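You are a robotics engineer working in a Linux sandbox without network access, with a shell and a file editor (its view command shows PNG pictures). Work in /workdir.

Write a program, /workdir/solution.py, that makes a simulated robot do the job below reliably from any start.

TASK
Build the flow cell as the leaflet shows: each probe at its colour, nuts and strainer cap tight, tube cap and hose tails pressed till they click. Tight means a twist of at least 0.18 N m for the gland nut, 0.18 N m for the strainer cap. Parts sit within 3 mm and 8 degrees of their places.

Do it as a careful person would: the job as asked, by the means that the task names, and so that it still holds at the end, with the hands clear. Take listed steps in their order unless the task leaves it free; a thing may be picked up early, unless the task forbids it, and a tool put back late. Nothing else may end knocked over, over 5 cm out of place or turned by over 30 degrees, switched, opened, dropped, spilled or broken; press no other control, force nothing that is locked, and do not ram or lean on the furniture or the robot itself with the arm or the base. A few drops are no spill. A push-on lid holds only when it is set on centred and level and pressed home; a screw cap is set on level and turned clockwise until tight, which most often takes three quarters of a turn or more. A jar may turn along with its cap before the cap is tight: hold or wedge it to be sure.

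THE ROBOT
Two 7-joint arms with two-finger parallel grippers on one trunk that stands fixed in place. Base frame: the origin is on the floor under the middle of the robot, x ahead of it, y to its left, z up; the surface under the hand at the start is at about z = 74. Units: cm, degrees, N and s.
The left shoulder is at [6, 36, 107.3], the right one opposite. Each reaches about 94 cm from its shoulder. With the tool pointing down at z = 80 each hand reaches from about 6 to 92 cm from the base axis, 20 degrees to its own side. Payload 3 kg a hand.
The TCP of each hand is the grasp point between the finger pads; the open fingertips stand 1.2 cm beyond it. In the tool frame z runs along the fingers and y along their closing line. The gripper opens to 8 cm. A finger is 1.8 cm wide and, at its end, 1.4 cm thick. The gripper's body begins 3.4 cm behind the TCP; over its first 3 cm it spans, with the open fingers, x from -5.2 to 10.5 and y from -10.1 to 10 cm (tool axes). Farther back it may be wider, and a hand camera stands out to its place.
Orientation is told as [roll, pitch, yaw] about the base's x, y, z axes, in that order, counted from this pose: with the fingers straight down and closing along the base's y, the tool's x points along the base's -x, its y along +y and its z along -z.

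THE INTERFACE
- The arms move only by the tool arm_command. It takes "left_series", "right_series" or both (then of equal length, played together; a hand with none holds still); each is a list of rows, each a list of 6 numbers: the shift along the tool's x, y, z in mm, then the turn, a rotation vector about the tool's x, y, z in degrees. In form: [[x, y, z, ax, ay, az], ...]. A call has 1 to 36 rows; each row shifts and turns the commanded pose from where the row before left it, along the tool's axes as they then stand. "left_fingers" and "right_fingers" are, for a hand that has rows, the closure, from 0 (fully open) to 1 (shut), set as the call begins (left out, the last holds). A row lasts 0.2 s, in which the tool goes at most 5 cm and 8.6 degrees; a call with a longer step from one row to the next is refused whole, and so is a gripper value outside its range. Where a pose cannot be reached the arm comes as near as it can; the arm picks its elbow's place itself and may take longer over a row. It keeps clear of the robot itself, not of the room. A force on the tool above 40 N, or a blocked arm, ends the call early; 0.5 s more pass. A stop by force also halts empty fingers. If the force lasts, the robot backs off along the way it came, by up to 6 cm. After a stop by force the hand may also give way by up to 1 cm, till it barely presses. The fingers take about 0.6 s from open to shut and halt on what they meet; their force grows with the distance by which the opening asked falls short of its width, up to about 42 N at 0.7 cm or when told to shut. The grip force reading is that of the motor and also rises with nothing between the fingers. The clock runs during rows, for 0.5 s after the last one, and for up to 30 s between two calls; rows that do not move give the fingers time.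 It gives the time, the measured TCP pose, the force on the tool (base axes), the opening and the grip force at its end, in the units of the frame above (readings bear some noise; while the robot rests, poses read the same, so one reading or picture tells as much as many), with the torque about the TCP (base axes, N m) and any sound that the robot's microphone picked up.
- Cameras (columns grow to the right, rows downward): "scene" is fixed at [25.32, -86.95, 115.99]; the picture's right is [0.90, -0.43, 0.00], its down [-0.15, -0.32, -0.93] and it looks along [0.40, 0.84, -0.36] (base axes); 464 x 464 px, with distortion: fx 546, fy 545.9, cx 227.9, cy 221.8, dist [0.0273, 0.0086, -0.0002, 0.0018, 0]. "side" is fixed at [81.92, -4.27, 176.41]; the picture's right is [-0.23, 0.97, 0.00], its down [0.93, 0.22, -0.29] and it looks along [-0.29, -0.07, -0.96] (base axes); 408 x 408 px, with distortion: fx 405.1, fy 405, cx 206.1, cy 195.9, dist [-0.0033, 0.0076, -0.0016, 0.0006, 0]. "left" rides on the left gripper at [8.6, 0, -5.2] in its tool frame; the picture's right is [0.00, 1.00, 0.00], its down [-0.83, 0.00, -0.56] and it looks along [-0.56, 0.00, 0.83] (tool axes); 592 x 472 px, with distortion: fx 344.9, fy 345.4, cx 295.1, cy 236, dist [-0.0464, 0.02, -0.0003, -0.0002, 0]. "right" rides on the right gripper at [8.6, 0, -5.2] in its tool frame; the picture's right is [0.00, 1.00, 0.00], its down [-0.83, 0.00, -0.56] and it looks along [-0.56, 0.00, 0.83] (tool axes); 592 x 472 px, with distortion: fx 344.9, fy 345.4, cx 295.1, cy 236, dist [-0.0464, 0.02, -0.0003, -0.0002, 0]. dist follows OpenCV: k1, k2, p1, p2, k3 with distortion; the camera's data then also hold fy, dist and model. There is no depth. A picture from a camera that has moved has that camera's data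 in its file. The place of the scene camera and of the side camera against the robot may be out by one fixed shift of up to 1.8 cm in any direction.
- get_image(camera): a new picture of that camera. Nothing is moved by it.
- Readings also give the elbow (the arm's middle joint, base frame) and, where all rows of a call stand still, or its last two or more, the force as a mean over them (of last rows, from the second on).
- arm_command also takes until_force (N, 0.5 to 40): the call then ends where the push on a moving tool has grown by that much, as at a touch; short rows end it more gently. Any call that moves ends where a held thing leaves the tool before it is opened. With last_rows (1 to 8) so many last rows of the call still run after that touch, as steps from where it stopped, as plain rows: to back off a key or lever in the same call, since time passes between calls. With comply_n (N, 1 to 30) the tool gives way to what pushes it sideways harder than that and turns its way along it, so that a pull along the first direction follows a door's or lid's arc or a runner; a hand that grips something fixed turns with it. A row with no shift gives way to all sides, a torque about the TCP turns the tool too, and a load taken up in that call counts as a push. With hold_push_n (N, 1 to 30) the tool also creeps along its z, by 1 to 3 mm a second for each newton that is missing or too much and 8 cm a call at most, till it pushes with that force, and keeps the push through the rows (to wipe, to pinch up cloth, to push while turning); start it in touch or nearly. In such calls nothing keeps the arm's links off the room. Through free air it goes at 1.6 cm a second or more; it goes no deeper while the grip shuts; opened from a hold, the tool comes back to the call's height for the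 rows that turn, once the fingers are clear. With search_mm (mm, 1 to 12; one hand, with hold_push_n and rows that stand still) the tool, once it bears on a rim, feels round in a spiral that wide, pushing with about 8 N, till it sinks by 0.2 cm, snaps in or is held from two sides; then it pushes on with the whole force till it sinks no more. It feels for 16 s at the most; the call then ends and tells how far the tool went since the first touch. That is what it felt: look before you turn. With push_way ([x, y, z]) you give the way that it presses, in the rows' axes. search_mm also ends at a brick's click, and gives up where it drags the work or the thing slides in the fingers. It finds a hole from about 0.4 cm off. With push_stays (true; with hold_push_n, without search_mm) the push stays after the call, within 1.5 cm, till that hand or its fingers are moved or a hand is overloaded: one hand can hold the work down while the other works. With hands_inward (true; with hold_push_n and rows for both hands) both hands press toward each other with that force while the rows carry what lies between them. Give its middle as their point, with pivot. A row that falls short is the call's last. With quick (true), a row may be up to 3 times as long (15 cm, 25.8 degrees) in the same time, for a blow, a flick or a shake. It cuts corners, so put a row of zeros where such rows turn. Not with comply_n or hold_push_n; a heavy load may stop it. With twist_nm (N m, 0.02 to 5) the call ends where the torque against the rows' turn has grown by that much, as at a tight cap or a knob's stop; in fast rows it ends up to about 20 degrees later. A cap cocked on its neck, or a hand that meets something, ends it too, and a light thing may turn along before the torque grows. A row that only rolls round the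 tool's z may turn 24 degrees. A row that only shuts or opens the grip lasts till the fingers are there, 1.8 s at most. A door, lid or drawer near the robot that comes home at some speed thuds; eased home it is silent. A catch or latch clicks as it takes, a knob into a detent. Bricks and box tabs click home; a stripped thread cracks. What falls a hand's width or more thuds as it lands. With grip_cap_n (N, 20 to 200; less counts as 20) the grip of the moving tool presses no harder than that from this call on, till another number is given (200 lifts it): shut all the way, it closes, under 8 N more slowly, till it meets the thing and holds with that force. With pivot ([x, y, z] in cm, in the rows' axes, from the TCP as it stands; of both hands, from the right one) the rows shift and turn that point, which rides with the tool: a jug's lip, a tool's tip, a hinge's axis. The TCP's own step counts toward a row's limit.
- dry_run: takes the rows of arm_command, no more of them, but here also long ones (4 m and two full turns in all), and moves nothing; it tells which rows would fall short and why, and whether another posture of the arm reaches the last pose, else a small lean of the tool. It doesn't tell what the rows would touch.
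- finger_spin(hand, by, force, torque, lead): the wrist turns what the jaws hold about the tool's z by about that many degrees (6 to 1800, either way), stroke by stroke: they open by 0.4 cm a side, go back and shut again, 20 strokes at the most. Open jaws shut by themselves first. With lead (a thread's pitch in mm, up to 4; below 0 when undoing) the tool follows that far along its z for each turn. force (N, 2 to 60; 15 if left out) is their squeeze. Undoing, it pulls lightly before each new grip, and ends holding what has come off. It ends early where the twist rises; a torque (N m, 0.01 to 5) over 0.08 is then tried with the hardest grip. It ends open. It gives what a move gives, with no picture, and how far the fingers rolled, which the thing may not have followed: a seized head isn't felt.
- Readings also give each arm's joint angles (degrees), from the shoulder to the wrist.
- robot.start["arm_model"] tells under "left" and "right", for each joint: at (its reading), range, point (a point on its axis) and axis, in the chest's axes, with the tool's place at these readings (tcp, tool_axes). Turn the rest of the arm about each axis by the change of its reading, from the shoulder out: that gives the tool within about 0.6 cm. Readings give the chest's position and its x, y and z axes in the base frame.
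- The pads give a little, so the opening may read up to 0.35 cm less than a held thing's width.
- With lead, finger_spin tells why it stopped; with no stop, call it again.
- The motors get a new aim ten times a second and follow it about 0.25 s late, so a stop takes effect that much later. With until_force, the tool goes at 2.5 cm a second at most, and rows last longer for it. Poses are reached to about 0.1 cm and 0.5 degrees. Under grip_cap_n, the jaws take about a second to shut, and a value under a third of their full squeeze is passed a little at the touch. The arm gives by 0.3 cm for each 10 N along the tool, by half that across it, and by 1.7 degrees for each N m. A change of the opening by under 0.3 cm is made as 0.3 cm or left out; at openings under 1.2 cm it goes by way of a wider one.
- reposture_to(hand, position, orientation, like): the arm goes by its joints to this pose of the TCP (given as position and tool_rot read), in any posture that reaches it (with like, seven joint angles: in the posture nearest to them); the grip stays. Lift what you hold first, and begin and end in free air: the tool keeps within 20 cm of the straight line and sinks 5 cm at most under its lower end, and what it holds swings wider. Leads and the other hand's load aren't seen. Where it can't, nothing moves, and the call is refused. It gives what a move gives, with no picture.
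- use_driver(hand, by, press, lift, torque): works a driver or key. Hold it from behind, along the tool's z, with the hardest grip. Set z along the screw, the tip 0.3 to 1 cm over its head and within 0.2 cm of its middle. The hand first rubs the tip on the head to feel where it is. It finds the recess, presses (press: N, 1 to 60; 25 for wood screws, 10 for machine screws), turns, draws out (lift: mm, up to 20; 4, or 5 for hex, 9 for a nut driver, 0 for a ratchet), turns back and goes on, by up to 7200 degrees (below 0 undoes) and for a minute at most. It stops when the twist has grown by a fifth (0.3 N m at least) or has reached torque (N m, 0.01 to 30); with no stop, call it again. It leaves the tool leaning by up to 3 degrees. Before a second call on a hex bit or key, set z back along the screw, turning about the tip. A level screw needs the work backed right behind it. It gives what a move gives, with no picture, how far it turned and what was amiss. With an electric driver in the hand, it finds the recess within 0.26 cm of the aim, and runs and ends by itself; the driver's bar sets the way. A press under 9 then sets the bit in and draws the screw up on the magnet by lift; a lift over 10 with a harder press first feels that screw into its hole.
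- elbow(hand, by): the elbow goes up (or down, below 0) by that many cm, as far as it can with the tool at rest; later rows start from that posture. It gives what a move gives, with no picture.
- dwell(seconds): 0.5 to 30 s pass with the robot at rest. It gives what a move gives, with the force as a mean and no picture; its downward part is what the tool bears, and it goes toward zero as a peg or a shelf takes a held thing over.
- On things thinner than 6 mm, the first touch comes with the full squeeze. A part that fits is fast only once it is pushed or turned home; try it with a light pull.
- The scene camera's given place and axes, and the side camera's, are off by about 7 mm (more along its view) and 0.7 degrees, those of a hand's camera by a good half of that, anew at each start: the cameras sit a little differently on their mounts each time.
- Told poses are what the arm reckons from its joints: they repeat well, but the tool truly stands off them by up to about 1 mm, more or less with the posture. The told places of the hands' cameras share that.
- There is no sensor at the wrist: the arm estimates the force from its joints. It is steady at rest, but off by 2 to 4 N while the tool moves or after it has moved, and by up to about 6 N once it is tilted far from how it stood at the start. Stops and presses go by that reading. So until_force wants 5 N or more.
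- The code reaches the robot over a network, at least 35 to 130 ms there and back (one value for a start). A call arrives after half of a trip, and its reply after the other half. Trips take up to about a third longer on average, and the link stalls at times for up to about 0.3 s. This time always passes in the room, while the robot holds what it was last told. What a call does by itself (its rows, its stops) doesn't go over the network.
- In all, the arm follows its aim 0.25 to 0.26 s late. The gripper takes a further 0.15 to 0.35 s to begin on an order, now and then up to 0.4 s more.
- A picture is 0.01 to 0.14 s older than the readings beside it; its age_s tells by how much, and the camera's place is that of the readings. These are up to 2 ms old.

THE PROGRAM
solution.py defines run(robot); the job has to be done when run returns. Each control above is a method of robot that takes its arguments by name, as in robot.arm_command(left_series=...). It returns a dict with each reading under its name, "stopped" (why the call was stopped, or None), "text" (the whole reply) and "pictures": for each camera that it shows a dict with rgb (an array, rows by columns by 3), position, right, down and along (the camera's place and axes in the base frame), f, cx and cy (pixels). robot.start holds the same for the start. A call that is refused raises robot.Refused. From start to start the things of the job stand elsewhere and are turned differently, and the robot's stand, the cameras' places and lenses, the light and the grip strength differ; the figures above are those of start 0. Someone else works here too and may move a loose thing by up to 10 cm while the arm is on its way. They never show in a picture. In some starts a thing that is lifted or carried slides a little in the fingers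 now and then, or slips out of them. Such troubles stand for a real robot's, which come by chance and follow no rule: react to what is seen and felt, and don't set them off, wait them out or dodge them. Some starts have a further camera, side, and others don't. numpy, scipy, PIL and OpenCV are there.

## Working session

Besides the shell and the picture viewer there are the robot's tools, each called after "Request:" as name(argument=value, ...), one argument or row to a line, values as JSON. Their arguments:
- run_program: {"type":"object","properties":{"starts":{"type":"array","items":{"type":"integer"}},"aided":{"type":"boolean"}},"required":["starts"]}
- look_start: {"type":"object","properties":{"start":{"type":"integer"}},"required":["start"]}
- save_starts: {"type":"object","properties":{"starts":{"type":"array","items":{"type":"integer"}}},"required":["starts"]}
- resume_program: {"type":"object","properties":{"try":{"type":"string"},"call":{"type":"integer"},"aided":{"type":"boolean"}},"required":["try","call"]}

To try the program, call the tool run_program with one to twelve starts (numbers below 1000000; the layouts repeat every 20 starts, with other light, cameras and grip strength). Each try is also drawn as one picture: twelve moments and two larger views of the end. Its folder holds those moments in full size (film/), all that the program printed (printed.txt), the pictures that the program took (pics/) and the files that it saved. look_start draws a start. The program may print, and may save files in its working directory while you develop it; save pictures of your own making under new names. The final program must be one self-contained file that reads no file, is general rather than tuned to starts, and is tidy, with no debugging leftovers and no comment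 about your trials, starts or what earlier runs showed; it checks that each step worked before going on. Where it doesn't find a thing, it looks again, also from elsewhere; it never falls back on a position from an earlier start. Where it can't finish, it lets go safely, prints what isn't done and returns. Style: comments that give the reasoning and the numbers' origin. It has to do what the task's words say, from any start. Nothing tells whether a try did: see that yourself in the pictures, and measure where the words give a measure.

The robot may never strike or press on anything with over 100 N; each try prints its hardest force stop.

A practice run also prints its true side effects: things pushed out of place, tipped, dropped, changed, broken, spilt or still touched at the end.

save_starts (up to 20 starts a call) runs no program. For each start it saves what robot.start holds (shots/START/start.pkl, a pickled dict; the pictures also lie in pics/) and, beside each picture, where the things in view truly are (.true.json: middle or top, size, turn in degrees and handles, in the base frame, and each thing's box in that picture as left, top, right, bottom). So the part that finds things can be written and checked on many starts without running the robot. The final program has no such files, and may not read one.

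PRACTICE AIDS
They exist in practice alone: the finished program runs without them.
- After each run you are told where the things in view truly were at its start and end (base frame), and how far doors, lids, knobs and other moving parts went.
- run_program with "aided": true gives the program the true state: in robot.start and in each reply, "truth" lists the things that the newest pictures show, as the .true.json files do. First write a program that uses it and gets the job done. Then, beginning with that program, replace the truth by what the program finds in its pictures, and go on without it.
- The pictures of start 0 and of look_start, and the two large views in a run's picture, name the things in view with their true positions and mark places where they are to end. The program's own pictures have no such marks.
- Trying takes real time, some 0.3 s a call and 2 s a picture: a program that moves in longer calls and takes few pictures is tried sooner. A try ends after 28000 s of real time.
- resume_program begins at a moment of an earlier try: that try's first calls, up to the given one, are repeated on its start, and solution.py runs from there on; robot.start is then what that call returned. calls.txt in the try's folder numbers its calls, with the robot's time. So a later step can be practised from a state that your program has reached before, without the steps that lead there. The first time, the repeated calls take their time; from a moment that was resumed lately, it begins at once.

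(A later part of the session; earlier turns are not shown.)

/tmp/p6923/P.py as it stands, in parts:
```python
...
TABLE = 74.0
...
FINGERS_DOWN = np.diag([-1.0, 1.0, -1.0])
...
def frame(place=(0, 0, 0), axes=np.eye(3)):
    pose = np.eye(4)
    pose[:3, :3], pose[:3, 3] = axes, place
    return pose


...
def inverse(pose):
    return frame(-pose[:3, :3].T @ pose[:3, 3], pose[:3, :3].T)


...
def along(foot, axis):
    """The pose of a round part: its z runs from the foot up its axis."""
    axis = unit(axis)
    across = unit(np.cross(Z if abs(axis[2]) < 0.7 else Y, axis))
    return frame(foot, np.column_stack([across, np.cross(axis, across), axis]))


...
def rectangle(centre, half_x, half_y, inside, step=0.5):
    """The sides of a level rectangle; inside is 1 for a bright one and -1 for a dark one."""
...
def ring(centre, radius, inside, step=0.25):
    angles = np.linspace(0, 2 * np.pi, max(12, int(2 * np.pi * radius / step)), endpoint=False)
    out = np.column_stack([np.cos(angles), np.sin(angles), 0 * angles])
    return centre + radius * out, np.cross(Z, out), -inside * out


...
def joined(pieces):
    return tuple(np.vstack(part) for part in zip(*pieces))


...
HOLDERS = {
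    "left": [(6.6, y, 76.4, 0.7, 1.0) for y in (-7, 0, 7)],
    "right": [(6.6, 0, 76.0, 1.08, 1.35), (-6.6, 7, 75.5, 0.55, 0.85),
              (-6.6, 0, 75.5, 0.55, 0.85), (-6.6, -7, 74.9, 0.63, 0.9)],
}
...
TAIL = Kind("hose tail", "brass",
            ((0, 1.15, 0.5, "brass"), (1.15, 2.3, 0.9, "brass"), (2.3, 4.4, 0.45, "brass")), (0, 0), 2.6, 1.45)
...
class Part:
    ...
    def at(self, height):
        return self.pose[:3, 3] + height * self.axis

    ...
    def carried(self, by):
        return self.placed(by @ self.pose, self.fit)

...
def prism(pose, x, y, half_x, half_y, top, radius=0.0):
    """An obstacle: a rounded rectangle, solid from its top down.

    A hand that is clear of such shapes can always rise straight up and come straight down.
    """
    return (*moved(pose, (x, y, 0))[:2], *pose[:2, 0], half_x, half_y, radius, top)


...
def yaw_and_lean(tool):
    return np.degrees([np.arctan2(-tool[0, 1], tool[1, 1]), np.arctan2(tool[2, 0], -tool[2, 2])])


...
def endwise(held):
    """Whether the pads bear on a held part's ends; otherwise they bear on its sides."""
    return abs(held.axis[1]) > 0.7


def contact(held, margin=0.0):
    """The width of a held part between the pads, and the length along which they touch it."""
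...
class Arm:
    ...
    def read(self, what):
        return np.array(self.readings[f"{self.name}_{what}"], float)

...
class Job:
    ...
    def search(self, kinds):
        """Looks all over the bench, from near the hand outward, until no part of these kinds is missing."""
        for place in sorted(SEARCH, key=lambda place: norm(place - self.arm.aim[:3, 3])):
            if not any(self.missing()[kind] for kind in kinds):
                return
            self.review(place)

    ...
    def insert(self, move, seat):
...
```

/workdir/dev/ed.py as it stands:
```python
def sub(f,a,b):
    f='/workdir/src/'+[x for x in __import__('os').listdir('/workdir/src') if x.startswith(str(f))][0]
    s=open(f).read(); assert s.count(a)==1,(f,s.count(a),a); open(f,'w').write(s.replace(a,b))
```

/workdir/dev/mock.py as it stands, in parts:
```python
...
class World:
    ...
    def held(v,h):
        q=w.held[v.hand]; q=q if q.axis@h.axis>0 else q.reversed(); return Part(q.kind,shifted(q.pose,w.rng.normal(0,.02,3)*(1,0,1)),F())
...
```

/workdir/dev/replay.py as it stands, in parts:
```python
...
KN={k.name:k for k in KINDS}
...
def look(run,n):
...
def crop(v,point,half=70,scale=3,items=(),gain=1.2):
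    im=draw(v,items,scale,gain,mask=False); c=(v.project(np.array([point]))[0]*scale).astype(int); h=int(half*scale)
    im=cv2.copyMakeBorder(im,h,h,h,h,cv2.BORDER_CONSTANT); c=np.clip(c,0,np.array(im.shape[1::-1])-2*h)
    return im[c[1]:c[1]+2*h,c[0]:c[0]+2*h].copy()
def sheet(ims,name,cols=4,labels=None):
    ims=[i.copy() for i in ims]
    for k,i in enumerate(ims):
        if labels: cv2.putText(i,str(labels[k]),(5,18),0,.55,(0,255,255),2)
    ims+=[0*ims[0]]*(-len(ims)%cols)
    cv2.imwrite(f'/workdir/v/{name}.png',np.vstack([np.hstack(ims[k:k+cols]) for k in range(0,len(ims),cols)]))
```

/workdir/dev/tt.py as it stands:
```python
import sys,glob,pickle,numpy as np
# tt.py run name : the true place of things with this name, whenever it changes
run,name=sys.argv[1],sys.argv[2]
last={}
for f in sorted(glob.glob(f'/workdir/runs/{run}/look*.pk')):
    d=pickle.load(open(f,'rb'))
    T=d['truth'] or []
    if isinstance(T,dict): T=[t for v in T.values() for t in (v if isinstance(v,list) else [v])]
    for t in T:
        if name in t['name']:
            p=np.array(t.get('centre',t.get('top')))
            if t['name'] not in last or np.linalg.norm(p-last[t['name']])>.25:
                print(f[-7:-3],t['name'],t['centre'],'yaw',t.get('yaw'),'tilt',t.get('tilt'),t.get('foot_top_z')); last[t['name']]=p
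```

```bash
cd /workdir; python3 - <<'EOF'
import sys; sys.path.insert(0,'dev')
from ed import sub
sub(30,'''    """The dark tray against the table: the foot of its near walls, the rim of its far ones."""
    points, tangents, brighter = joined(rectangle(0 * Z, *TRAY[:2], -1, 1.0))
    points[:, 2] = np.where(((eye - points) * brighter).sum(1) > 0, TABLE + 0.2, TRAY[2] - 0.1)
    rings = [ring((x, y, top), bore, -1) for x, y, top, bore, _ in HOLDERS[side] if x < 0]
    points, tangents, brighter = joined([(points, tangents, brighter), *rings])
''','''    """The inner edge of the rim, whose top is lighter than the tray's inside; no shadow shifts it."""
    rings = [ring((x, y, top), bore, -1) for x, y, top, bore, _ in HOLDERS[side] if x < 0]
    points, tangents, brighter = joined(rectangle(TRAY[2] * Z, *TRAY[:2], -1, 1.0) + rings)
''')
sub(30,'''# A tray's frame lies in its middle; holders are (x, y, top, bore, outer radius).
TRAY = np.array([10.25, 11.75, 75.1])
''','''# A tray's frame lies in its middle; holders are (x, y, top, bore, outer radius).
TRAY = np.array([10.25, 11.75, 75.1])     # inside its rim, which is 0.25 wide
''')
sub(50,'''                prisms += [prism(tray, k * (TRAY[0] - 0.15), 0, 0.15, *TRAY[1:]),
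                           prism(tray, 0, k * (TRAY[1] - 0.15), TRAY[0], 0.15, TRAY[2])]''','''                prisms += [prism(tray, k * (TRAY[0] + 0.1), 0, 0.15, TRAY[1] + 0.25, TRAY[2]),
                           prism(tray, 0, k * (TRAY[1] + 0.1), TRAY[0], 0.15, TRAY[2])]''')
EOF
cat dev/lg.sh; ls runs | grep 018; cat runs/018_start202/printed.txt; cat runs/018_start204/printed.txt
```

```text
#!/bin/bash
# lg.sh run from to
awk -v a=$2 -v b=$3 '$1>=a && $1<=b' /workdir/runs/$1/log.txt | sed "s/left_fingers/lf/; s/right_fingers/rf/; s/99999[0-9]*//; s/0000000[0-9]*//; s/stopped in row/STOP/; s/the force on the tool changed by as much as was asked.*/touch/; s/(left hand): //; s/(right hand): //; s/'//g; s/until_force/uf/; s/grip_cap_n/cap/; s/  */ /g" | cut -c1-${4:-170}
018_start202
018_start203
018_start204
018_start205
018_start207
018_start209
018_start211
018_start214
At the hose tail at the in port: the fingers shut to 0.0 cm, but the hose tail is 1.8 wide
The flow cell is built.
sim 895s calls 517 cpu 87s
At the seal at probe port 2: the hand met something on its way down to the seal
At the seal at probe port 2: the hand met something on its way down to the seal
At the seal at probe port 2: the hand met something on its way down to the seal
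At the seal at probe port 2: the seal slipped out of the left hand
At the yellow probe at probe port 2: the yellow probe slipped out of the left hand
At the hose tail at the out port: the fingers shut to 0.0 cm, but the hose tail is 1.0 wide
At the hose tail at the out port: the fingers shut to 0.0 cm, but the hose tail is 1.0 wide
The flow cell is built.
sim 1485s calls 791 cpu 221s
```

```bash
cd /workdir; grep -n '!!' runs/018_start202/log.txt runs/018_start204/log.txt | cut -c1-170; n=$(grep '!! fetch' runs/018_start202/log.txt | head -1 | awk '{print $1}'); dev/lg.sh 018_start202 $((n-14)) $((n+32)) 200
```

```text
runs/018_start202/log.txt:665: 434  753.4 !! fetch the fingers shut to 0.0 cm, but the hose tail is 1.8 wide
runs/018_start204/log.txt:97:  57  138.1 !! fetch the hand met something on its way down to the seal
runs/018_start204/log.txt:122:  71  170.8 !! fetch the hand met something on its way down to the seal
runs/018_start204/log.txt:147:  85  203.3 !! fetch the hand met something on its way down to the seal
runs/018_start204/log.txt:194: 115  258.6 !! fetch the seal slipped out of the left hand
runs/018_start204/log.txt:573: 338  700.2 !! fetch the yellow probe slipped out of the left hand
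runs/018_start204/log.txt:1134: 722 1360.8 !! fetch the fingers shut to 0.0 cm, but the hose tail is 1.0 wide
runs/018_start204/log.txt:1157: 738 1392.7 !! fetch the fingers shut to 0.0 cm, but the hose tail is 1.0 wide
 420 731.8 r 2 [45.87 -4.48 86.13] [-0.3 -1.3 60.1] F [-0.3 0.4 12.9] T 0.2 g 2.58 43.7 
 421 732.9 r 2 [45.94 -4.42 86.11] [-0.4 -1.4 60.1] F [-0.3 0.3 16.3] T 0.21 g 2.58 43.5 
 422 733.9 r 2 [45.89 -4.39 86.04] [-0.3 -1.3 60.1] F [-2. 0. 19.7] T 0.19 g 2.58 44.4 snap 
 423 734.9 r 2 [45.85 -4.33 86.05] [-0.4 -1.1 60.1] F [-1.4 0.6 4.5] T -0.01 g 2.58 43.9 
 424 736.9 r 1 {rf: 0.5125} [45.84 -4.35 86.05] [-0.3 -1. 60.1] F [0.7 2.2 0.7] T -0.06 g 3.9 0.1 
 425 738.4 r 4 [45.88 -4.38 90.98] [-0.4 -1.4 60.1] F [ 1.1 3.3 -1.2] T 0.07 g 3.9 0.1 
 425 738.4 >> fetch [9.9 right [ 55.72 -24.36 75.36] [-174. -0.] gap3.0] the hose tail at the in port
 426 742.0 r 9 [ 53.96 -22.44 88.66] [ -0.4 12.3 116.3] F [ 1. 1.7 -1.3] T -0.01 g 3.9 0.0 
 427 742.0 look right [ 53.96 -22.37 88.7 ]
 428 744.6 r 9 {rf: 0.625} [ 55.78 -24.43 88.47] [ 0.1 -0.9 -173.5] F [ 1.7 2.5 -1.1] T -0.04 g 2.98 0.0 
 429 746.0 r 4 {rf: 0.625} [ 55.73 -24.46 80.3 ] [ 0.1 -0.8 -173.8] F [ 0.7 2.7 -0.5] T 0.0 g 2.98 0.1 
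 430 746.0 look right [ 55.73 -24.38 80.34]
 430 746.0 = relocate <hose tail [ 57.16 -24.15 74.91] ax[-0.99 -0.11 0.02] sh0.48>
 431 748.5 r 3 {rf: 0.625} [ 55.74 -24.34 78.8 ] [ 0.1 -0.8 -173.8] F [ 1.4 1.7 -1.2] T -0.1 g 2.98 0.1 
 432 750.9 r 8 {uf: 10} [ 55.8 -24.35 75.29] [ 0.1 -0.9 -173.8] F [0.5 1.4 0. ] T -0.08 g 2.98 0.0 
 432 750.9 = lower 0.00
 433 752.1 r 1 {cap: 200, rf: 1.0} [ 55.79 -24.35 75.29] [ 0.1 -0.8 -173.8] F [0.4 1.3 0. ] T -0.09 g 0.0 34.0 
 434 753.4 r 1 {rf: 0.6875} [ 55.79 -24.34 75.29] [ 0.1 -0.8 -173.8] F [0.4 1.4 0. ] T -0.08 g 2.51 0.2 
 434 753.4 !! fetch the fingers shut to 0.0 cm, but the hose tail is 1.8 wide
 434 753.4 >> review [ 54.97 -24.38 74.95]
 435 754.6 r 3 [ 55.86 -24.36 88.44] [ 0.1 -0.8 -173.8] F [ 1.2 2.1 -2.9] T 0.15 g 2.51 0.0 
 436 761.3 r 30 [ 54.63 -24.04 94.85] [ 0. 12. -45.2] F [ 0.5 0.1 -0.7] T 0.17 g 2.51 0.1 
 437 761.3 look right [ 54.62 -23.97 94.9 ]
 438 764.4 r 12 [ 54.47 -24.73 94.89] [ 0.1 12.1 29.9] F [-1.5 1.4 -1.6] T 0.08 g 2.51 0.1 
 439 764.4 look right [ 54.46 -24.66 94.94]
 440 767.6 r 12 [ 55.13 -24.96 94.99] [ 0. 12.3 105.2] F [-1.1 0. -0.3] T -0.07 g 2.51 0.1 
 441 767.6 look right [ 55.12 -24.89 95.04]
 441 767.6 = relocate <hose tail [ 54.68 -43.86 75.42] ax[-0.83 0.54 0.11] sh0.83>
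 441 767.6 = find_parts <hose tail [ 62.76 -23.9 75. ] ax[-0.97 -0.26 -0. ] sh0.80>
 441 767.6 = find_parts 
 441 767.6 >> fetch [10.3 right [ 61.35 -24.28 75.35] [-165. 0.] gap2.5] the hose tail at the in port
 442 772.6 r 5 [ 59.33 -22.76 88.59] [ 0. 12.2 124.6] F [1.8 2.5 0. ] T 0.01 g 2.51 0.1 
 443 772.6 look right [ 59.32 -22.69 88.63]
 444 775.2 r 9 {rf: 0.6875} [ 61.43 -24.34 88.45] [ 0. -0.2 -164.8] F [ 0.3 1.4 -0.5] T 0.06 g 2.51 0.1 
 445 776.6 r 4 {rf: 0.6875} [ 61.37 -24.27 80.32] [ 0. -0.2 -165. ] F [0.7 1.4 0. ] T 0.1 g 2.51 0.1 
 446 776.6 look right [ 61.35 -24.2 80.36]
 446 776.6 = relocate <hose tail [ 62.78 -23.91 75.14] ax[-0.97 -0.25 -0.04] sh0.78>
 447 779.4 r 3 {rf: 0.6875} [ 61.42 -24.37 78.86] [ 0.2 2.3 -165.5] F [0.4 1.8 1.6] T -0.12 g 2.51 0.0 
 448 781.6 r 8 {uf: 10} [ 61.41 -24.38 75.39] [ 0.1 2.3 -165.5] F [ 0.1 3. -1.1] T 0.12 g 2.51 0.1 
 448 781.6 = lower 0.00
 449 782.8 r 1 {cap: 200, rf: 1.0} [ 61.41 -24.4 75.4 ] [ 0.2 2.3 -165.5] F [ 0.1 2.9 -1. ] T 0.14 g 1.65 44.3 
 450 784.9 r 7 [ 61.38 -24.35 88.48] [ 0.1 2.3 -165.6] F [ 0.1 1.9 -0.5] T -0.27 g 1.65 43.9 
 451 785.9 r 2 [ 61.39 -24.33 88.48] [ 0.1 2.3 -165.5] F [ 0.2 2.1 -0.3] T -0.23 g 1.65 44.5 
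 452 785.9 look right [ 61.37 -24.27 88.52]
 452 785.9 = refit_held <hose tail [ 1.45 -0.01 0.34] ax[-1. -0. 0.] sh0.72>
 452 785.9 >> hand_over right [8.4 left [ 61.01 2. 100.51] [-90. -45.] gap2.3]
 453 790.2 r 16 [61.06 -0.13 98.96] [ -0.3 -45. 90.3] F [2.6 1.3 2.7] T 0.41 g 1.65 43.9 
 454 790.2 look right [61.04 -0.07 99. ]
 454 790.2 = refit_held <hose tail [ 1.44 -0.01 0.36] ax[-1. -0. 0.] sh0.74>
 455 793.9 l 13 {lf: 0.7125} [ 60.96 10.33 109.01] [ 0.3 -45.2 -90.2] F [-0.6 -1.1 -1.2] T 0.08 g 2.3 0.0 
 456 795.8 l 6 [ 61.01 4.37 103.05] [ 0.3 -45.2 -90.1] F [-0.7 -2.4 -1.4] T 0.01 g 2.3 0.1 
 457 795.8 look left [ 61.07 4.51 103.12]
 458 798.7 l 10 {uf: 8} [ 60.96 1.91 100.38] [ 0.2 -45.2 -90.1] F [-1.4 -1.7 -1.7] T 0.21 g 2.3 0.0 
 458 798.7 = lower 0.00
 459 799.9 l 1 {cap: 200, lf: 1.0} [ 60.98 1.92 100.39] [ -0.3 -44.8 -89.7] F [-0.9 -2. -1.9] T 0.23 g 0.8 43.5 
 460 801.1 r 1 {rf: 0.60625} [61.05 -0.13 98.96] [ -0.3 -44.9 90.3] F [1.4 2.5 0.3] T 0.28 g 3.15 0.0 
 461 802.8 r 5 [ 61.02 -6.47 105.3 ] [ -0.3 -44.9 90.3] F [2.8 2.5 0.5] T 0.55 g 3.15 0.1 
 462 806.0 r 13 [ 62.86 -57.09 97.99] [-0.1 0. -0.2] F [ 0.1 4.5 -0.2] T 0.14 g 3.15 0.1 
 463 807.0 l 2 [ 60.97 1.88 100.37] [ -0.3 -44.8 -89.7] F [-1.9 -2. -2.1] T 0.16 g 0.8 43.8 
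 464 807.0 look left [ 61.03 2. 100.45]
 464 807.0 = refit_held <hose tail [-0.07 0.02 3.91] ax[-0.01 0. -1. ] sh0.84>
 464 807.0 >> insert [0.8 left [70.26 -3.29 80.06] [-105. -0.] gap2.1] the hose tail at the in port
 465 809.2 l 6 [70.2 -3.53 91.2 ] [ 0.4 -0.6 -105.1] F [-0.4 -1.2 -1.2] T -0.03 g 0.8 43.6 
 466 810.6 l 4 [70.23 -3.5 83.57] [ 0.2 -0.6 -105.1] F [-1.1 -0.3 -0.1] T 0.1 g 0.8 44.0 
```

```bash
cd /workdir; dev/lg.sh 018_start204 706 760 200 | grep -v "^ *[0-9]* [0-9.]* [lr] " ; python3 dev/tt.py 018_start204 "hose tail" | tail
```

```text
 709 1334.3 >> fetch [16.7 right [ 57.06 -41.27 76.45] [146. 7.] gap3.0] the hose tail at the out port
 713 1345.3 look right [ 56.94 -38.17 88.68]
 716 1349.4 look right [ 57.09 -41.3 81.47]
 716 1349.4 = relocate <hose tail [ 58.13 -41.27 75.37] ax[-0.88 0.48 0.02] sh0.81>
 720 1358.0 = lower 0.00
 722 1360.8 !! fetch the fingers shut to 0.0 cm, but the hose tail is 1.0 wide
 722 1360.8 >> review [ 56.2 -40.21 75.41]
 725 1368.3 look right [ 55.75 -39.6 94.4 ]
 727 1371.6 look right [ 55.67 -40.36 94.9 ]
 729 1374.9 look right [ 56.18 -40.73 94.94]
 729 1374.9 = find_parts <hose tail [ 57.74 -40.81 75.36] ax[-0.9 0.42 0.05] sh0.77>
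 729 1374.9 = find_parts 
 729 1374.9 >> fetch [18.0 right [ 57.39 -40.65 76.63] [155. -27.] gap2.2] the hose tail at the out port
 731 1379.2 look right [ 55.88 -37.62 88.68]
 734 1383.5 look right [ 57.37 -40.65 81.6 ]
 734 1383.5 = relocate <hose tail [ 57.72 -40.82 75.47] ax[-0.9 0.43 0.02] sh0.81>
 736 1389.7 = lower 0.00
 738 1392.7 !! fetch the fingers shut to 0.0 cm, but the hose tail is 1.0 wide
 738 1392.7 >> review [ 55.73 -39.88 75.51]
 741 1400.4 look right [ 55.31 -39.31 94.69]
 743 1403.7 look right [ 55.24 -39.99 94.92]
 745 1407.0 look right [ 55.73 -40.46 94.86]
 745 1407.0 = find_parts <hose tail [ 56.96 -40.49 75.35] ax[-0.87 0.49 0.09] sh0.77>
 745 1407.0 = find_parts 
 745 1407.0 >> fetch [20.2 right [ 55.42 -39.68 76.38] [175. 19.] gap3.0] the hose tail at the out port
 747 1411.3 look right [ 54.45 -37.25 88.74]
 750 1416.2 look right [ 55.52 -39.7 81.38]
 750 1416.2 = relocate <hose tail [ 56.98 -40.5 75.37] ax[-0.87 0.49 0.08] sh0.77>
 754 1424.4 = lower 0.00
 758 1428.6 look right [ 55.51 -39.68 89.52]
 758 1428.6 = refit_held <hose tail [ 1.54 -0.01 1.54] ax[-0.98 0. -0.2 ] sh0.46>
 758 1428.6 >> hand_over right [10.4 left [ 61.01 2.33 100.47] [-90. -51.] gap2.3]
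 760 1432.4 look right [61.07 -0.01 98.92]
 760 1432.4 = refit_held <hose tail [ 1.51 -0.02 1.59] ax[-0.98 0. -0.22] sh0.45>
```

```bash
cd /workdir; dev/lg.sh 018_start204 716 740 200 | head -50; cat > dev/t62.py <<'EOF'
from replay import *
R='018_start204'; ims=[]
for n,foot,ax in ((713,(58.13,-41.27,75.37),(-.88,.48,.02)),(716,(58.13,-41.27,75.37),(-.88,.48,.02)),(731,(57.72,-40.82,75.47),(-.9,.43,.02)),(734,(57.72,-40.82,75.47),(-.9,.43,.02)),(747,(56.98,-40.5,75.37),(-.87,.49,.08)),(750,(56.98,-40.5,75.37),(-.87,.49,.08))):
    v=look(R,n); p=Part(TAIL,along(np.array(foot),ax)); ims.append(crop(v,p.middle,75,3,[(p.outline,p.pose)]))
sheet(ims,'q',3)
EOF
python3 dev/t62.py
```

```text
 716 1349.4 look right [ 57.09 -41.3 81.47]
 716 1349.4 = relocate <hose tail [ 58.13 -41.27 75.37] ax[-0.88 0.48 0.02] sh0.81>
 717 1352.8 r 2 [ 56.99 -41.38 88.45] [ 0. 6.6 145.8] F [-0.3 -0.6 -2.2] T 0.04 g 3.16 0.1 
 718 1354.2 r 4 {rf: 0.725} [ 57.66 -41.13 88.77] [ -0.2 -25. 151.4] F [-1.6 -0.7 -2.1] T -0.17 g 2.22 0.0 
 719 1355.7 r 4 {rf: 0.725} [ 57.7 -41.2 80.04] [ -0.2 -24.9 151.4] F [-2.1 0.4 -1.9] T 0.08 g 2.22 0.1 
 720 1358.0 r 8 {uf: 10} [ 57.68 -41.19 76.43] [ -0.2 -24.9 151.3] F [-1. 0.1 -2.3] T -0.06 g 2.22 0.1 
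 720 1358.0 = lower 0.00
 721 1359.2 r 1 {cap: 200, rf: 1.0} [ 57.94 -41.28 77.02] [ -0.2 -24.8 151.3] F [ 0.4 -0.9 8.8] T -0.24 g 0.0 26.6 
 722 1360.8 r 1 {rf: 0.7875} [ 57.92 -41.27 76.99] [ -0.2 -25. 151.3] F [-1.2 1. -2.9] T -0.1 g 1.72 0.1 
 722 1360.8 !! fetch the fingers shut to 0.0 cm, but the hose tail is 1.0 wide
 722 1360.8 >> review [ 56.2 -40.21 75.41]
 723 1362.1 r 3 [ 57.73 -41.14 88.13] [ 0.3 -25. 151.1] F [-1.3 1. -2.9] T -0.16 g 1.72 0.0 
 724 1368.3 r 28 [ 55.69 -39.69 94.33] [ -0.2 12. -60. ] F [-0.7 -1. -1.9] T -0.19 g 1.72 0.0 
 725 1368.3 look right [ 55.75 -39.6 94.4 ]
 726 1371.6 r 12 [ 55.6 -40.45 94.82] [ 0.1 12.2 14.8] F [-1.6 1.2 -1.4] T -0.06 g 1.72 0.2 
 727 1371.6 look right [ 55.67 -40.36 94.9 ]
 728 1374.9 r 12 [ 56.11 -40.81 94.86] [-0.2 12.2 90.1] F [-1.8 1.3 -1.6] T 0.1 g 1.72 0.1 
 729 1374.9 look right [ 56.18 -40.73 94.94]
 729 1374.9 = find_parts <hose tail [ 57.74 -40.81 75.36] ax[-0.9 0.42 0.05] sh0.77>
 729 1374.9 = find_parts 
 729 1374.9 >> fetch [18.0 right [ 57.39 -40.65 76.63] [155. -27.] gap2.2] the hose tail at the out port
 730 1379.2 r 4 [ 55.8 -37.7 88.6] [ 0.3 12. 85.1] F [-1.5 -0.6 -0.6] T 0.18 g 1.72 0.0 
 731 1379.2 look right [ 55.88 -37.62 88.68]
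 732 1382.1 r 10 {rf: 0.725} [ 57.32 -40.78 88.83] [ -0.2 -26.9 155. ] F [-1. 0.4 -0.9] T -0.3 g 2.18 0.0 
 733 1383.5 r 4 {rf: 0.725} [ 57.29 -40.73 81.53] [ -0.1 -27.1 155. ] F [-0.6 0.5 -2.1] T 0.03 g 2.18 0.0 
 734 1383.5 look right [ 57.37 -40.65 81.6 ]
 734 1383.5 = relocate <hose tail [ 57.72 -40.82 75.47] ax[-0.9 0.43 0.02] sh0.81>
 735 1387.5 r 3 {rf: 0.725} [ 57.34 -40.73 80.29] [ 0.1 -24.9 154.5] F [-2.4 -0.6 -1.7] T -0.12 g 2.18 0.1 
 736 1389.7 r 8 {uf: 10} [ 57.28 -40.75 76.76] [ 0.1 -25. 154.5] F [-0.4 0.8 -1.2] T 0.16 g 2.18 0.0 
 736 1389.7 = lower 0.00
 737 1391.0 r 1 {cap: 200, rf: 1.0} [ 57.36 -40.77 76.97] [ 0.1 -24.9 154.6] F [-0.6 1.6 2.4] T 0.05 g 0.0 29.9 
 738 1392.7 r 1 {rf: 0.7875} [ 57.36 -40.77 76.98] [ 0.1 -25. 154.5] F [-1.2 1.6 -2.2] T 0.04 g 1.72 0.1 
 738 1392.7 !! fetch the fingers shut to 0.0 cm, but the hose tail is 1.0 wide
 738 1392.7 >> review [ 55.73 -39.88 75.51]
 739 1394.0 r 3 [ 57.27 -40.75 88.49] [ 0.1 -24.8 154.5] F [-1.4 -0.5 -3.1] T -0.15 g 1.72 0.0 
 740 1400.4 r 29 [ 55.23 -39.4 94.62] [ 0.1 11.8 -60.1] F [-0.9 0.2 -2.8] T -0.13 g 1.72 0.1 
```

View /workdir/v/q.png

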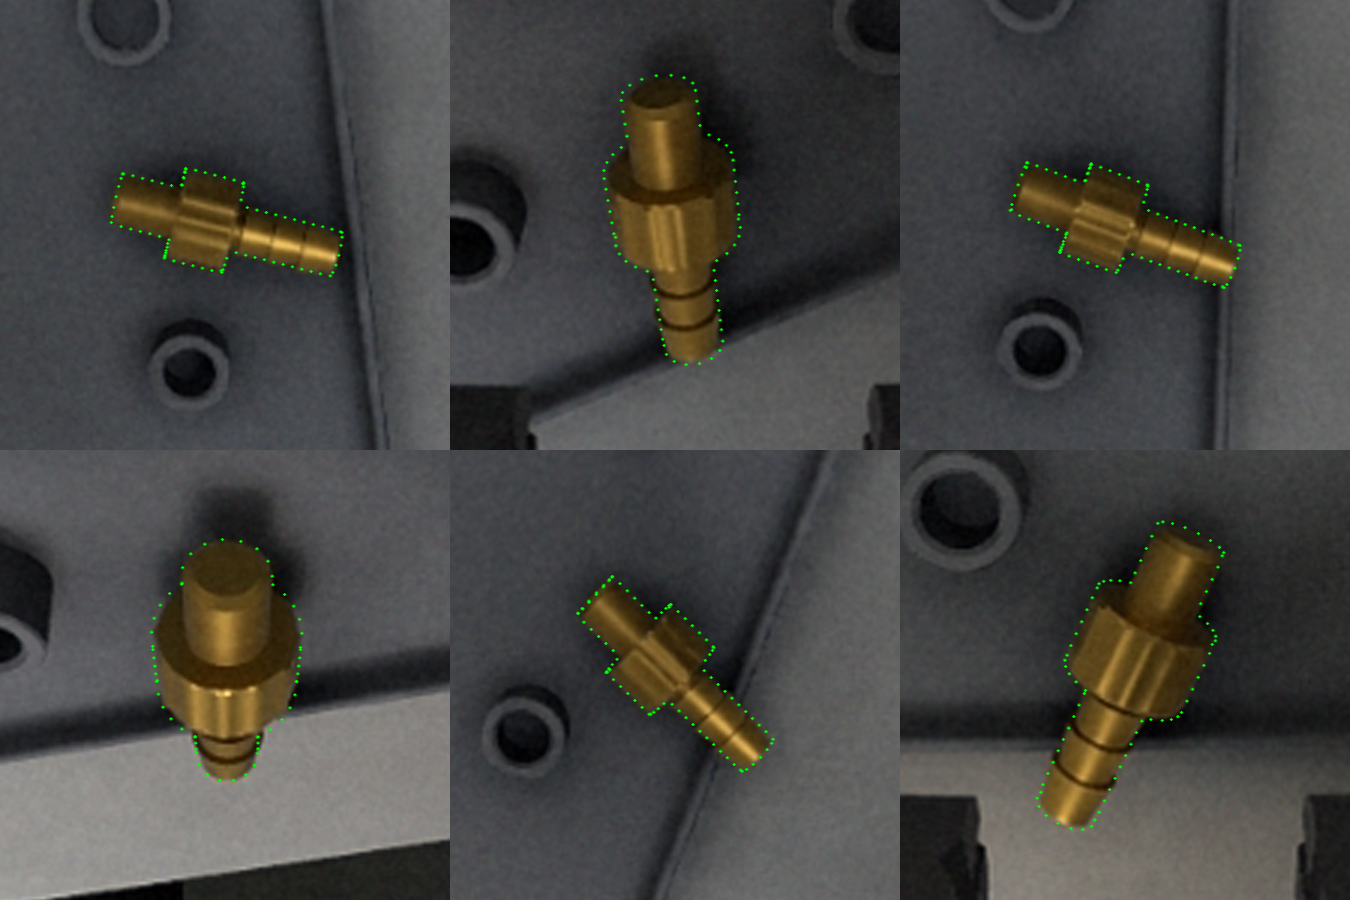

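```bash
cd /workdir; cat > dev/t63.py <<'EOF'
# grasp outcome against the depth of the part's axis inside the pads
from replay import *
import re
rows=[]
for f in sorted(glob.glob('/workdir/runs/01[4-9]*/log.txt')+glob.glob('/workdir/runs/02*/log.txt')):
    L=open(f).read().split('\n'); part=None; infetch=False; pose=None
    for i,l in enumerate(L):
        if '>> ' in l: infetch='>> fetch' in l; part=None; want=l
        if not infetch: continue
        m=re.search(r"= relocate <([a-z ]+) \[([^\]]*)\] ax\[([^\]]*)\]",l)
        if m: part=Part(KN[m[1]],along(np.array(m[2].split(),float),np.array(m[3].split(),float)))
        m=re.search(r" [lr] \d+ (\{[^}]*\})? ?\[([^\]]*)\] \[([^\]]*)\] F .* g ([\d.]+)",l)
        if m:
            new=frame(np.array(m[2].split(),float),Rotation.from_euler('xyz',np.array(m[3].split(),float),degrees=True).as_matrix()@FINGERS_DOWN)
            if m[1] and 'grip_cap' in m[1] and "fingers': 1.0" in m[1] and part is not None and part.lying:
                h=part.carried(inverse(pose)); k=h.kind
                hs=np.arange(.025,k.length,.05); x,_,z=(h.at(0)+hs[:,None]*h.axis).T
                rad=np.array([max(r for lo,hi,r,_ in k.drums if lo<=q<=hi) for q in hs]); d=np.minimum(.9-abs(x),1.2-z)
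                ins=d>0; r=rad[ins].max() if ins.any() else 0; dep=d[ins&(rad==r)].max() if ins.any() else 0
                after=next((q for q in L[i:] if '!!' in q or '>>' in q),'')
                rows.append((dep,k.name,endwise(h),round(contact(h)[1],2),2*r,float(m[4]),round(new[2,3]-pose[2,3],2),round(yaw_and_lean(pose)[1]),f.split('/')[3],l[:4],after[12:70] if '!!' in after else ''))
                part=None
            pose=new
for r in sorted(rows): print('%.2f'%r[0],*r[1:])
EOF
python3 dev/t63.py | awk '$1<0.62' ; python3 dev/t63.py | awk '$1>=0.62' | grep -c . ;  python3 dev/t63.py | awk '$1>=0.62' | grep '!!'
```

```text
0.00 float True 0.0 0 0.0 -0.04 36 017_start165  878 !! fetch the fingers shut to 0.0 cm, but the float is 1.8 
0.00 float True 0.0 0 0.0 0.01 36 017_start165  699 !! fetch the fingers shut to 0.0 cm, but the float is 1.8 
0.00 float True 0.0 0 0.0 0.03 36 017_start165  755 !! fetch the fingers shut to 0.0 cm, but the float is 1.8 
0.00 float True 0.0 0 0.06 0.03 36 017_start165  739 !! fetch the fingers shut to 0.1 cm, but the float is 1.8 
0.00 hose tail False 0.0 0 1.66 0.01 -1 015_start133  511 !! fetch the fingers shut to 1.7 cm, but the hose tail is 
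0.00 hose tail False 0.0 0 1.82 0.0 -1 015_start133  531 
0.00 hose tail True 0.48 0 4.26 -0.01 24 017_start165 1026 
0.00 seal True 0.32 0 0.0 -0.03 49 017_start162  236 !! fetch the fingers shut to 0.0 cm, but the seal is 1.6 w
0.00 seal True 0.39 0 0.0 -0.03 48 017_start162  219 !! fetch the fingers shut to 0.0 cm, but the seal is 1.6 w
0.05 hose tail False 0.3 1.8 1.63 -0.01 20 015_start120  494 
0.06 sight tube False 1.8 2.0 1.87 -0.06 -8 017_start165  547 
0.06 hose tail False 0.4 1.8 1.63 0.05 -7 015_start133  469 
0.12 hose tail False 0.65 1.8 1.63 0.04 12 014_start108  469 
0.13 hose tail False 0.45 1.0 0.0 0.21 -25 018_start204  737 !! fetch the fingers shut to 0.0 cm, but the hose tail is 
0.13 float True 0.57 1.1 1.71 0.01 24 014_start116  445 
0.14 strainer cap False 0.45 3.4 3.22 0.02 -23 016_start129  451 
0.14 hose tail False 0.4 1.0 0.0 0.02 -26 017_start162  989 !! fetch the fingers shut to 0.0 cm, but the hose tail is 
0.16 hose tail False 0.85 1.8 1.62 -0.04 10 014_start101  495 
0.16 float False 0.4 1.1 0.96 0.0 -26 017_start171  522 
0.18 hose tail False 0.9 1.8 1.64 0.05 8 018_start204  755 
0.18 hose tail False 0.45 1.8 1.63 0.0 -23 014_start116  518 
0.18 hose tail False 1.05 0.9 0.76 -0.01 13 014_start111  377 
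0.19 hose tail False 0.5 1.8 1.66 -0.01 24 016_start129  816 
0.19 hose tail False 1.0 1.8 1.65 -0.01 10 015_start123  498 
0.20 hose tail False 0.55 1.0 0.0 0.24 -24 016_start124  827 !! fetch the fingers shut to 0.0 cm, but the hose tail is 
0.20 hose tail False 1.1 1.8 1.63 -0.04 -4 014_start108  429 
0.20 yellow probe False 1.65 1.2 1.06 0.02 5 017_start174  430 
0.21 hose tail False 0.65 1.0 0.0 0.29 -22 016_start124  809 !! fetch the fingers shut to 0.0 cm, but the hose tail is 
0.22 blue probe False 0.85 1.2 1.04 0.01 26 017_start177  317 
0.22 seal True 1.04 1.7 1.6 -0.04 -12 018_start204  129 
0.23 nut False 0.85 3.2 3.09 0.0 -25 017_start177  535 
0.23 hose tail False 0.6 1.8 1.62 -0.01 -26 015_start122  509 
0.24 hose tail False 0.6 1.8 1.63 0.0 -26 018_start202  489 
0.24 hose tail False 1.15 1.8 1.66 0.01 8 018_start205  516 
0.24 hose tail False 1.15 1.8 1.64 0.02 1 017_start165 1083 
0.24 hose tail False 0.75 1.8 1.63 0.01 24 018_start209  498 
0.25 hose tail False 0.85 1.8 1.63 -0.01 25 017_start179  642 
0.25 hose tail False 0.7 1.8 1.62 0.01 22 016_start124  845 
0.26 red probe False 1.7 1.2 1.03 0.01 4 017_start174  486 
0.28 hose tail False 0.95 1.8 1.63 0.0 24 018_start209  544 
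0.29 hose tail True 0.79 1.8 4.33 0.01 0 018_start211  376 
0.29 hose tail False 0.9 1.8 1.65 0.0 21 016_start141  677 
0.30 hose tail False 1.1 1.8 1.63 0.0 6 016_start140  157 
0.30 hose tail False 1.1 1.8 1.66 0.01 11 015_start139  435 
0.31 hose tail False 1.05 1.0 0.0 0.59 -25 018_start204  721 !! fetch the fingers shut to 0.0 cm, but the hose tail is 
0.32 sight tube False 1.1 2.0 1.83 0.08 -24 017_start165  595 
0.32 red probe False 1.7 1.2 1.06 -0.01 -8 017_start174  508 
0.33 seal False 1.0 1.7 1.64 0.01 36 018_start204  284 
0.33 hose tail False 1.15 1.8 1.65 -0.02 7 016_start125  721 
0.34 hose tail False 1.05 1.8 1.65 0.0 -18 017_start174  946 
0.34 hose tail False 1.15 1.8 1.64 0.01 -17 014_start114  491 
0.34 screen False 1.85 1.8 1.68 0.04 -11 017_start162  674 
0.35 nut False 1.85 3.2 3.05 -0.02 -13 016_start152  276 
0.36 hose tail False 1.15 1.8 1.64 -0.02 1 017_start177  823 
0.36 screen False 1.05 1.8 1.7 0.01 34 017_start163  714 
0.37 hose tail True 0.87 1.8 4.32 -0.01 0 017_start171  469 
0.38 seal False 1.15 1.7 1.61 0.01 -22 016_start124   62 
0.38 sight tube False 1.05 2.0 1.79 0.1 -24 017_start177  714 
0.39 float False 1.0 1.1 0.99 -0.05 -25 017_start174  810 
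0.40 screen False 1.85 1.8 1.72 0.0 12 016_start141  400 
0.41 red probe False 1.1 1.2 1.06 0.0 -21 017_start171  226 
0.42 hose tail True 0.91 1.8 4.29 -0.01 0 017_start162 1007 
0.42 float False 1.25 1.1 0.99 0.01 -25 014_start116  462 
0.42 hose tail False 0.85 1.8 1.66 0.02 24 015_start139  537 
0.43 hose tail False 1.15 1.8 1.65 -0.01 1 017_start171  615 
0.44 hose tail False 1.15 1.8 1.65 0.02 -17 015_start138  500 
0.44 hose tail False 1.15 1.8 1.66 -0.01 13 014_start111  497 
0.45 strainer cap False 1.3 3.4 3.25 -0.05 -14 017_start179  479 !! fetch the strainer cap slipped out of the left hand
0.45 hose tail False 1.15 1.8 1.63 0.02 -22 017_start179  744 
0.46 seal False 1.55 1.7 1.62 0.01 -24 017_start165   95 !! fetch the seal slipped out of the left hand
0.48 hose tail False 1.15 1.8 1.66 0.0 21 017_start163  904 !! fetch the hose tail slipped out of the right hand
0.49 seal False 1.45 1.7 1.63 0.01 -24 017_start174  182 
0.51 hose tail False 1.15 1.8 1.67 0.02 -12 018_start214  457 
0.52 hose tail False 0.7 1.8 1.67 0.0 -1 015_start137  462 
0.52 seal False 1.5 1.7 1.64 -0.01 -26 017_start162  199 
0.53 sight tube False 1.9 2.0 1.87 0.01 -19 017_start165  575 
0.56 hose tail False 1.05 1.8 1.66 -0.02 -12 014_start114  447 
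0.58 hose tail False 1.15 1.8 1.65 0.0 23 017_start171  706 
0.58 seal False 1.4 1.7 1.63 0.01 47 017_start174  238 
0.58 hose tail False 1.15 1.8 1.68 0.01 13 018_start211  489 
0.59 seal True 1.37 1.7 1.6 0.0 -24 017_start162  264 
0.59 seal False 1.6 1.7 1.62 0.04 -24 015_start139   78 
0.59 nut False 2.0 3.2 3.09 -0.01 -26 017_start163  662 
0.59 seal False 1.55 1.7 1.66 0.01 46 017_start177  131 !! fetch the seal slipped out of the left hand
0.60 yellow probe False 1.65 1.2 1.06 0.01 -20 017_start171  177 
0.60 hose tail False 1.1 1.8 1.85 -0.01 -16 017_start177  887 !! fetch the hose tail slipped out of the right hand
0.60 seal False 1.6 1.7 1.62 0.02 -27 014_start101   77 
0.61 hose tail False 1.15 1.8 1.66 0.01 2 017_start177  917 
0.61 hose tail False 1.15 1.8 1.66 0.1 24 015_start139  494 
0.61 seal False 1.5 1.7 1.63 0.01 47 016_start140   96 
89
0.64 tube cap False 1.1 2.7 0.0 0.01 40 016_start129  735 !! fetch the fingers shut to 0.0 cm, but the tube cap is 2
0.65 hose tail False 1.1 1.8 1.68 -0.02 -12 017_start171  688 !! fetch the hose tail slipped out of the right hand
0.68 seal False 1.4 1.7 1.63 0.01 -25 017_start174  220 !! fetch the seal slipped out of the left hand
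0.73 hose tail False 1.15 1.8 1.68 0.0 -1 017_start162  909 !! fetch the hose tail slipped out of the right hand
0.81 hose tail True 1.0 1.8 1.65 -0.01 0 016_start152  635 !! fetch the fingers shut to 1.6 cm, but the hose tail is 
0.83 hose tail False 1.15 1.8 1.68 0.01 -10 017_start162 1025 !! fetch the hose tail slipped out of the left hand
0.84 blue probe False 1.85 1.2 1.08 -0.04 1 015_start135  122 !! fetch the blue probe slipped out of the left hand
0.85 hose tail False 1.15 1.8 0.0 0.0 -1 018_start202  433 !! fetch the fingers shut to 0.0 cm, but the hose tail is 
0.85 red probe False 1.1 1.5 1.36 0.0 4 017_start165  248 !! fetch the red probe slipped out of the left hand
0.86 hose tail False 1.15 1.8 1.65 0.01 0 017_start174  888 !! fetch the hose tail slipped out of the right hand
0.86 hose tail True 1.0 1.8 4.3 0.02 0 017_start165 1007 !! fetch the hose tail slipped out of the right hand
0.87 hose tail False 1.15 1.8 0.0 0.02 1 015_start139  477 !! fetch the fingers shut to 0.0 cm, but the hose tail is 
0.89 hose tail False 1.15 1.8 1.65 -0.02 -1 017_start171  597 !! fetch the hose tail slipped out of the right hand
0.89 red probe False 1.7 1.2 1.04 -0.02 4 017_start177  385 !! fetch the red probe slipped out of the left hand
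0.89 red probe False 1.8 1.2 1.05 0.0 4 017_start162  469 !! fetch the red probe slipped out of the left hand
```

```bash
cd /workdir; grep -n "contact(" src/*.py | grep -v "contact(held)\|contact(new)\|contact(part)"; grep -n "kind.skin\|\.skin(" src/*.py | wc -l; python3 - <<'EOF'
import sys; sys.path.insert(0,'dev')
from ed import sub
sub(70,'''    """A short contact is unsure, and so is one with a collar just beside the pads."""
    width, touched = contact(held)
    return 0.3 / touched ** 2 if touched > 0.34 and contact(held, 0.2)[0] == width else np.inf
''','''    """A short contact is unsure, and a collar within 0.2 of the pads would push the part out of them."""
    width, touched = contact(held)
    x, y, z = held.skin().T
    collar = (abs(y) > width / 2 + 0.1) & (abs(x) < 1.1) & (z > -0.85) & (z < 1.4)
    return 0.3 / touched ** 2 if touched > 0.34 and not collar.any() else np.inf
''')
sub(60,'''def contact(held, margin=0.0):''','''def contact(held):''')
sub(60,'''    heights = heights[(abs(x) < 0.9 + margin) & (z > -0.65 - margin) & (z < 1.2 + margin)]''','''    heights = heights[(abs(x) < 0.9) & (z > -0.65) & (z < 1.2)]''')
sub(40,'''    def skin(self, mark=None, swell=0.0, step=0.3):''','''    @lru_cache(None)
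    def skin(self, mark=None, swell=0.0, step=0.3):''')
EOF
cat dev/slips.py; python3 dev/slips.py 2>&1 | tail -40; grep -n "skin(" src/*.py
```

```text
src/60_arm.py:58:def contact(held, margin=0.0):
src/70_plan.py:138:    return 0.3 / touched ** 2 if touched > 0.34 and contact(held, 0.2)[0] == width else np.inf
11
import glob,re,numpy as np
for f in sorted(glob.glob('/workdir/runs/01[2-9]*/log.txt')+glob.glob('/workdir/runs/02*/log.txt')):
    L=open(f).read().split('\n'); grip=None
    for i,l in enumerate(L):
        m=re.match(r"\s*(\d+)\s+([\d.]+)\s+([lr]) (\d+) (\{.*\})?\s*\[([^\]]*)\]",l)
        if m:
            pos=np.array(m[6].split(),float); t=float(m[2])
            if m[5] and 'grip_cap' in m[5]: grip=(t,pos)
            last=(int(m[1]),t,pos,int(m[4]),l)
        if '!!' in l and 'slipped out' in l and '## DROP' not in L[i-1]:
            print(f.split('/')[3],last[0],l.split('!!')[1][:55].ljust(55),'dt %.1f'%(last[1]-grip[0]),'moved',(last[2]-grip[1]).round(1),'at',last[2].round(0),'rows',last[3])
015_start133 249  fetch the nut slipped out of the left hand             dt 2.2 moved [-0.1 -0.1 12.8] at [66. 52. 90.] rows 7
015_start135 108  insert the blue probe slipped out of the left hand     dt 5.3 moved [-10.9 -20.5  12.8] at [64.  8. 94.] rows 8
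015_start135 123  fetch the blue probe slipped out of the left hand      dt 1.5 moved [-0.   0.   7.5] at [64. 12. 83.] rows 7
015_start135 188  fetch the red probe slipped out of the left hand       dt 1.4 moved [-0.1 -0.   6.2] at [75. 36. 88.] rows 7
016_start124 631  insert the float slipped out of the right hand         dt 4.4 moved [ 4.   6.1 12.9] at [ 62. -26.  89.] rows 7
016_start125 59  fetch the seal slipped out of the left hand            dt 1.6 moved [-0. -0.  8.] at [50. 24. 84.] rows 7
016_start129 141  fetch the red probe slipped out of the left hand       dt 1.4 moved [-0.   0.   6.2] at [68. 45. 88.] rows 7
016_start140 39  fetch the seal slipped out of the right hand           dt 1.9 moved [-0.   0.1 11.6] at [50. 14. 88.] rows 7
016_start140 112  fetch the seal slipped out of the right hand           dt 1.5 moved [ 0.  -0.   8.1] at [48.  0. 84.] rows 7
016_start140 251  insert the blue probe slipped out of the left hand     dt 6.1 moved [ -0.7 -38.9  12.8] at [ 67. -16.  94.] rows 10
017_start162 54  fetch the seal slipped out of the left hand            dt 2.0 moved [ 0.  -0.1  9.6] at [56. 36. 86.] rows 7
017_start162 122  insert the seal slipped out of the left hand           dt 6.2 moved [  0.9 -24.7  12.7] at [58. -6. 89.] rows 11
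017_start162 146  fetch the seal slipped out of the left hand            dt 1.6 moved [-0.1  0.   9.1] at [56. 36. 85.] rows 7
017_start163 766  fetch the strainer cap slipped out of the right hand   dt 2.1 moved [ 0.  -0.1 12.9] at [ 72. -31.  91.] rows 7
017_start165 96  fetch the seal slipped out of the left hand            dt 2.0 moved [ 0.   0.1 13. ] at [65.  9. 89.] rows 7
017_start165 249  fetch the red probe slipped out of the left hand       dt 1.8 moved [-0.   0.1 12.1] at [67. 15. 89.] rows 7
017_start165 922  fetch the tube cap slipped out of the left hand        dt 1.2 moved [0.  0.1 5.8] at [60. 24. 82.] rows 7
018_start203 142  insert the red probe slipped out of the left hand      dt 6.4 moved [ -1.1 -26.6  12.9] at [72.  4. 95.] rows 4
018_start204 115  fetch the seal slipped out of the left hand            dt 3.5 moved [-0.1  0.  12.5] at [74. 26. 89.] rows 4
018_start204 338  fetch the yellow probe slipped out of the left hand    dt 3.0 moved [ 0.  -0.   8.7] at [ 48. -12.  90.] rows 4
018_start205 138  insert the red probe slipped out of the left hand      dt 7.0 moved [ -5.3 -29.   12.7] at [63.  6. 94.] rows 4
018_start209 61  insert the seal slipped out of the left hand           dt 6.4 moved [ -3.1 -12.1  13.1] at [59. 13. 89.] rows 4
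018_start209 178  fetch the red probe slipped out of the left hand       dt 3.2 moved [-0.   0.   9.8] at [68. 45. 91.] rows 4
src/20_view.py:77:            self.paint(view.free, part.skin(None, 0.12), 0)
src/40_parts.py:63:    def skin(self, mark=None, swell=0.0, step=0.3):
src/40_parts.py:125:    def skin(self, *args):
src/40_parts.py:126:        points = self.kind.skin(*args)
src/40_parts.py:201:    own, around = part.skin(kind.mark, -0.2), [ring(part.middle, kind.radius + 1.5, 1)[0]]
src/40_parts.py:278:                  and TABLE - 0.3 < part.skin()[:, 2].min() < max(map(floor_at, part.skin()[::9])) + 1.5]
src/40_parts.py:331:            view.paint(area, part.skin(None, 0.15), 0)
src/50_map.py:75:            view.paint(area, part.skin(None, 0.2), 0)
src/60_arm.py:221:        points = [HAND_BODY, finger_points(2.0)] + ([self.held.skin()] if self.held else [])
src/70_plan.py:138:    x, y, z = held.skin().T
src/70_plan.py:200:        lowest = (held.skin() @ tool_axes(0, lean)[2]).min()
src/70_plan.py:326:            lowest = ((np.vstack([held.skin(), finger_points(2.0) + 0.1 * Z]) - held.middle)
src/70_plan.py:373:        rest, skin, best = self.bench.without(part), part.skin(), Move()
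src/70_plan.py:390:                    cost -= 10 * np.minimum(distances(freed.skin(), walls).min(1), 8).mean()
```

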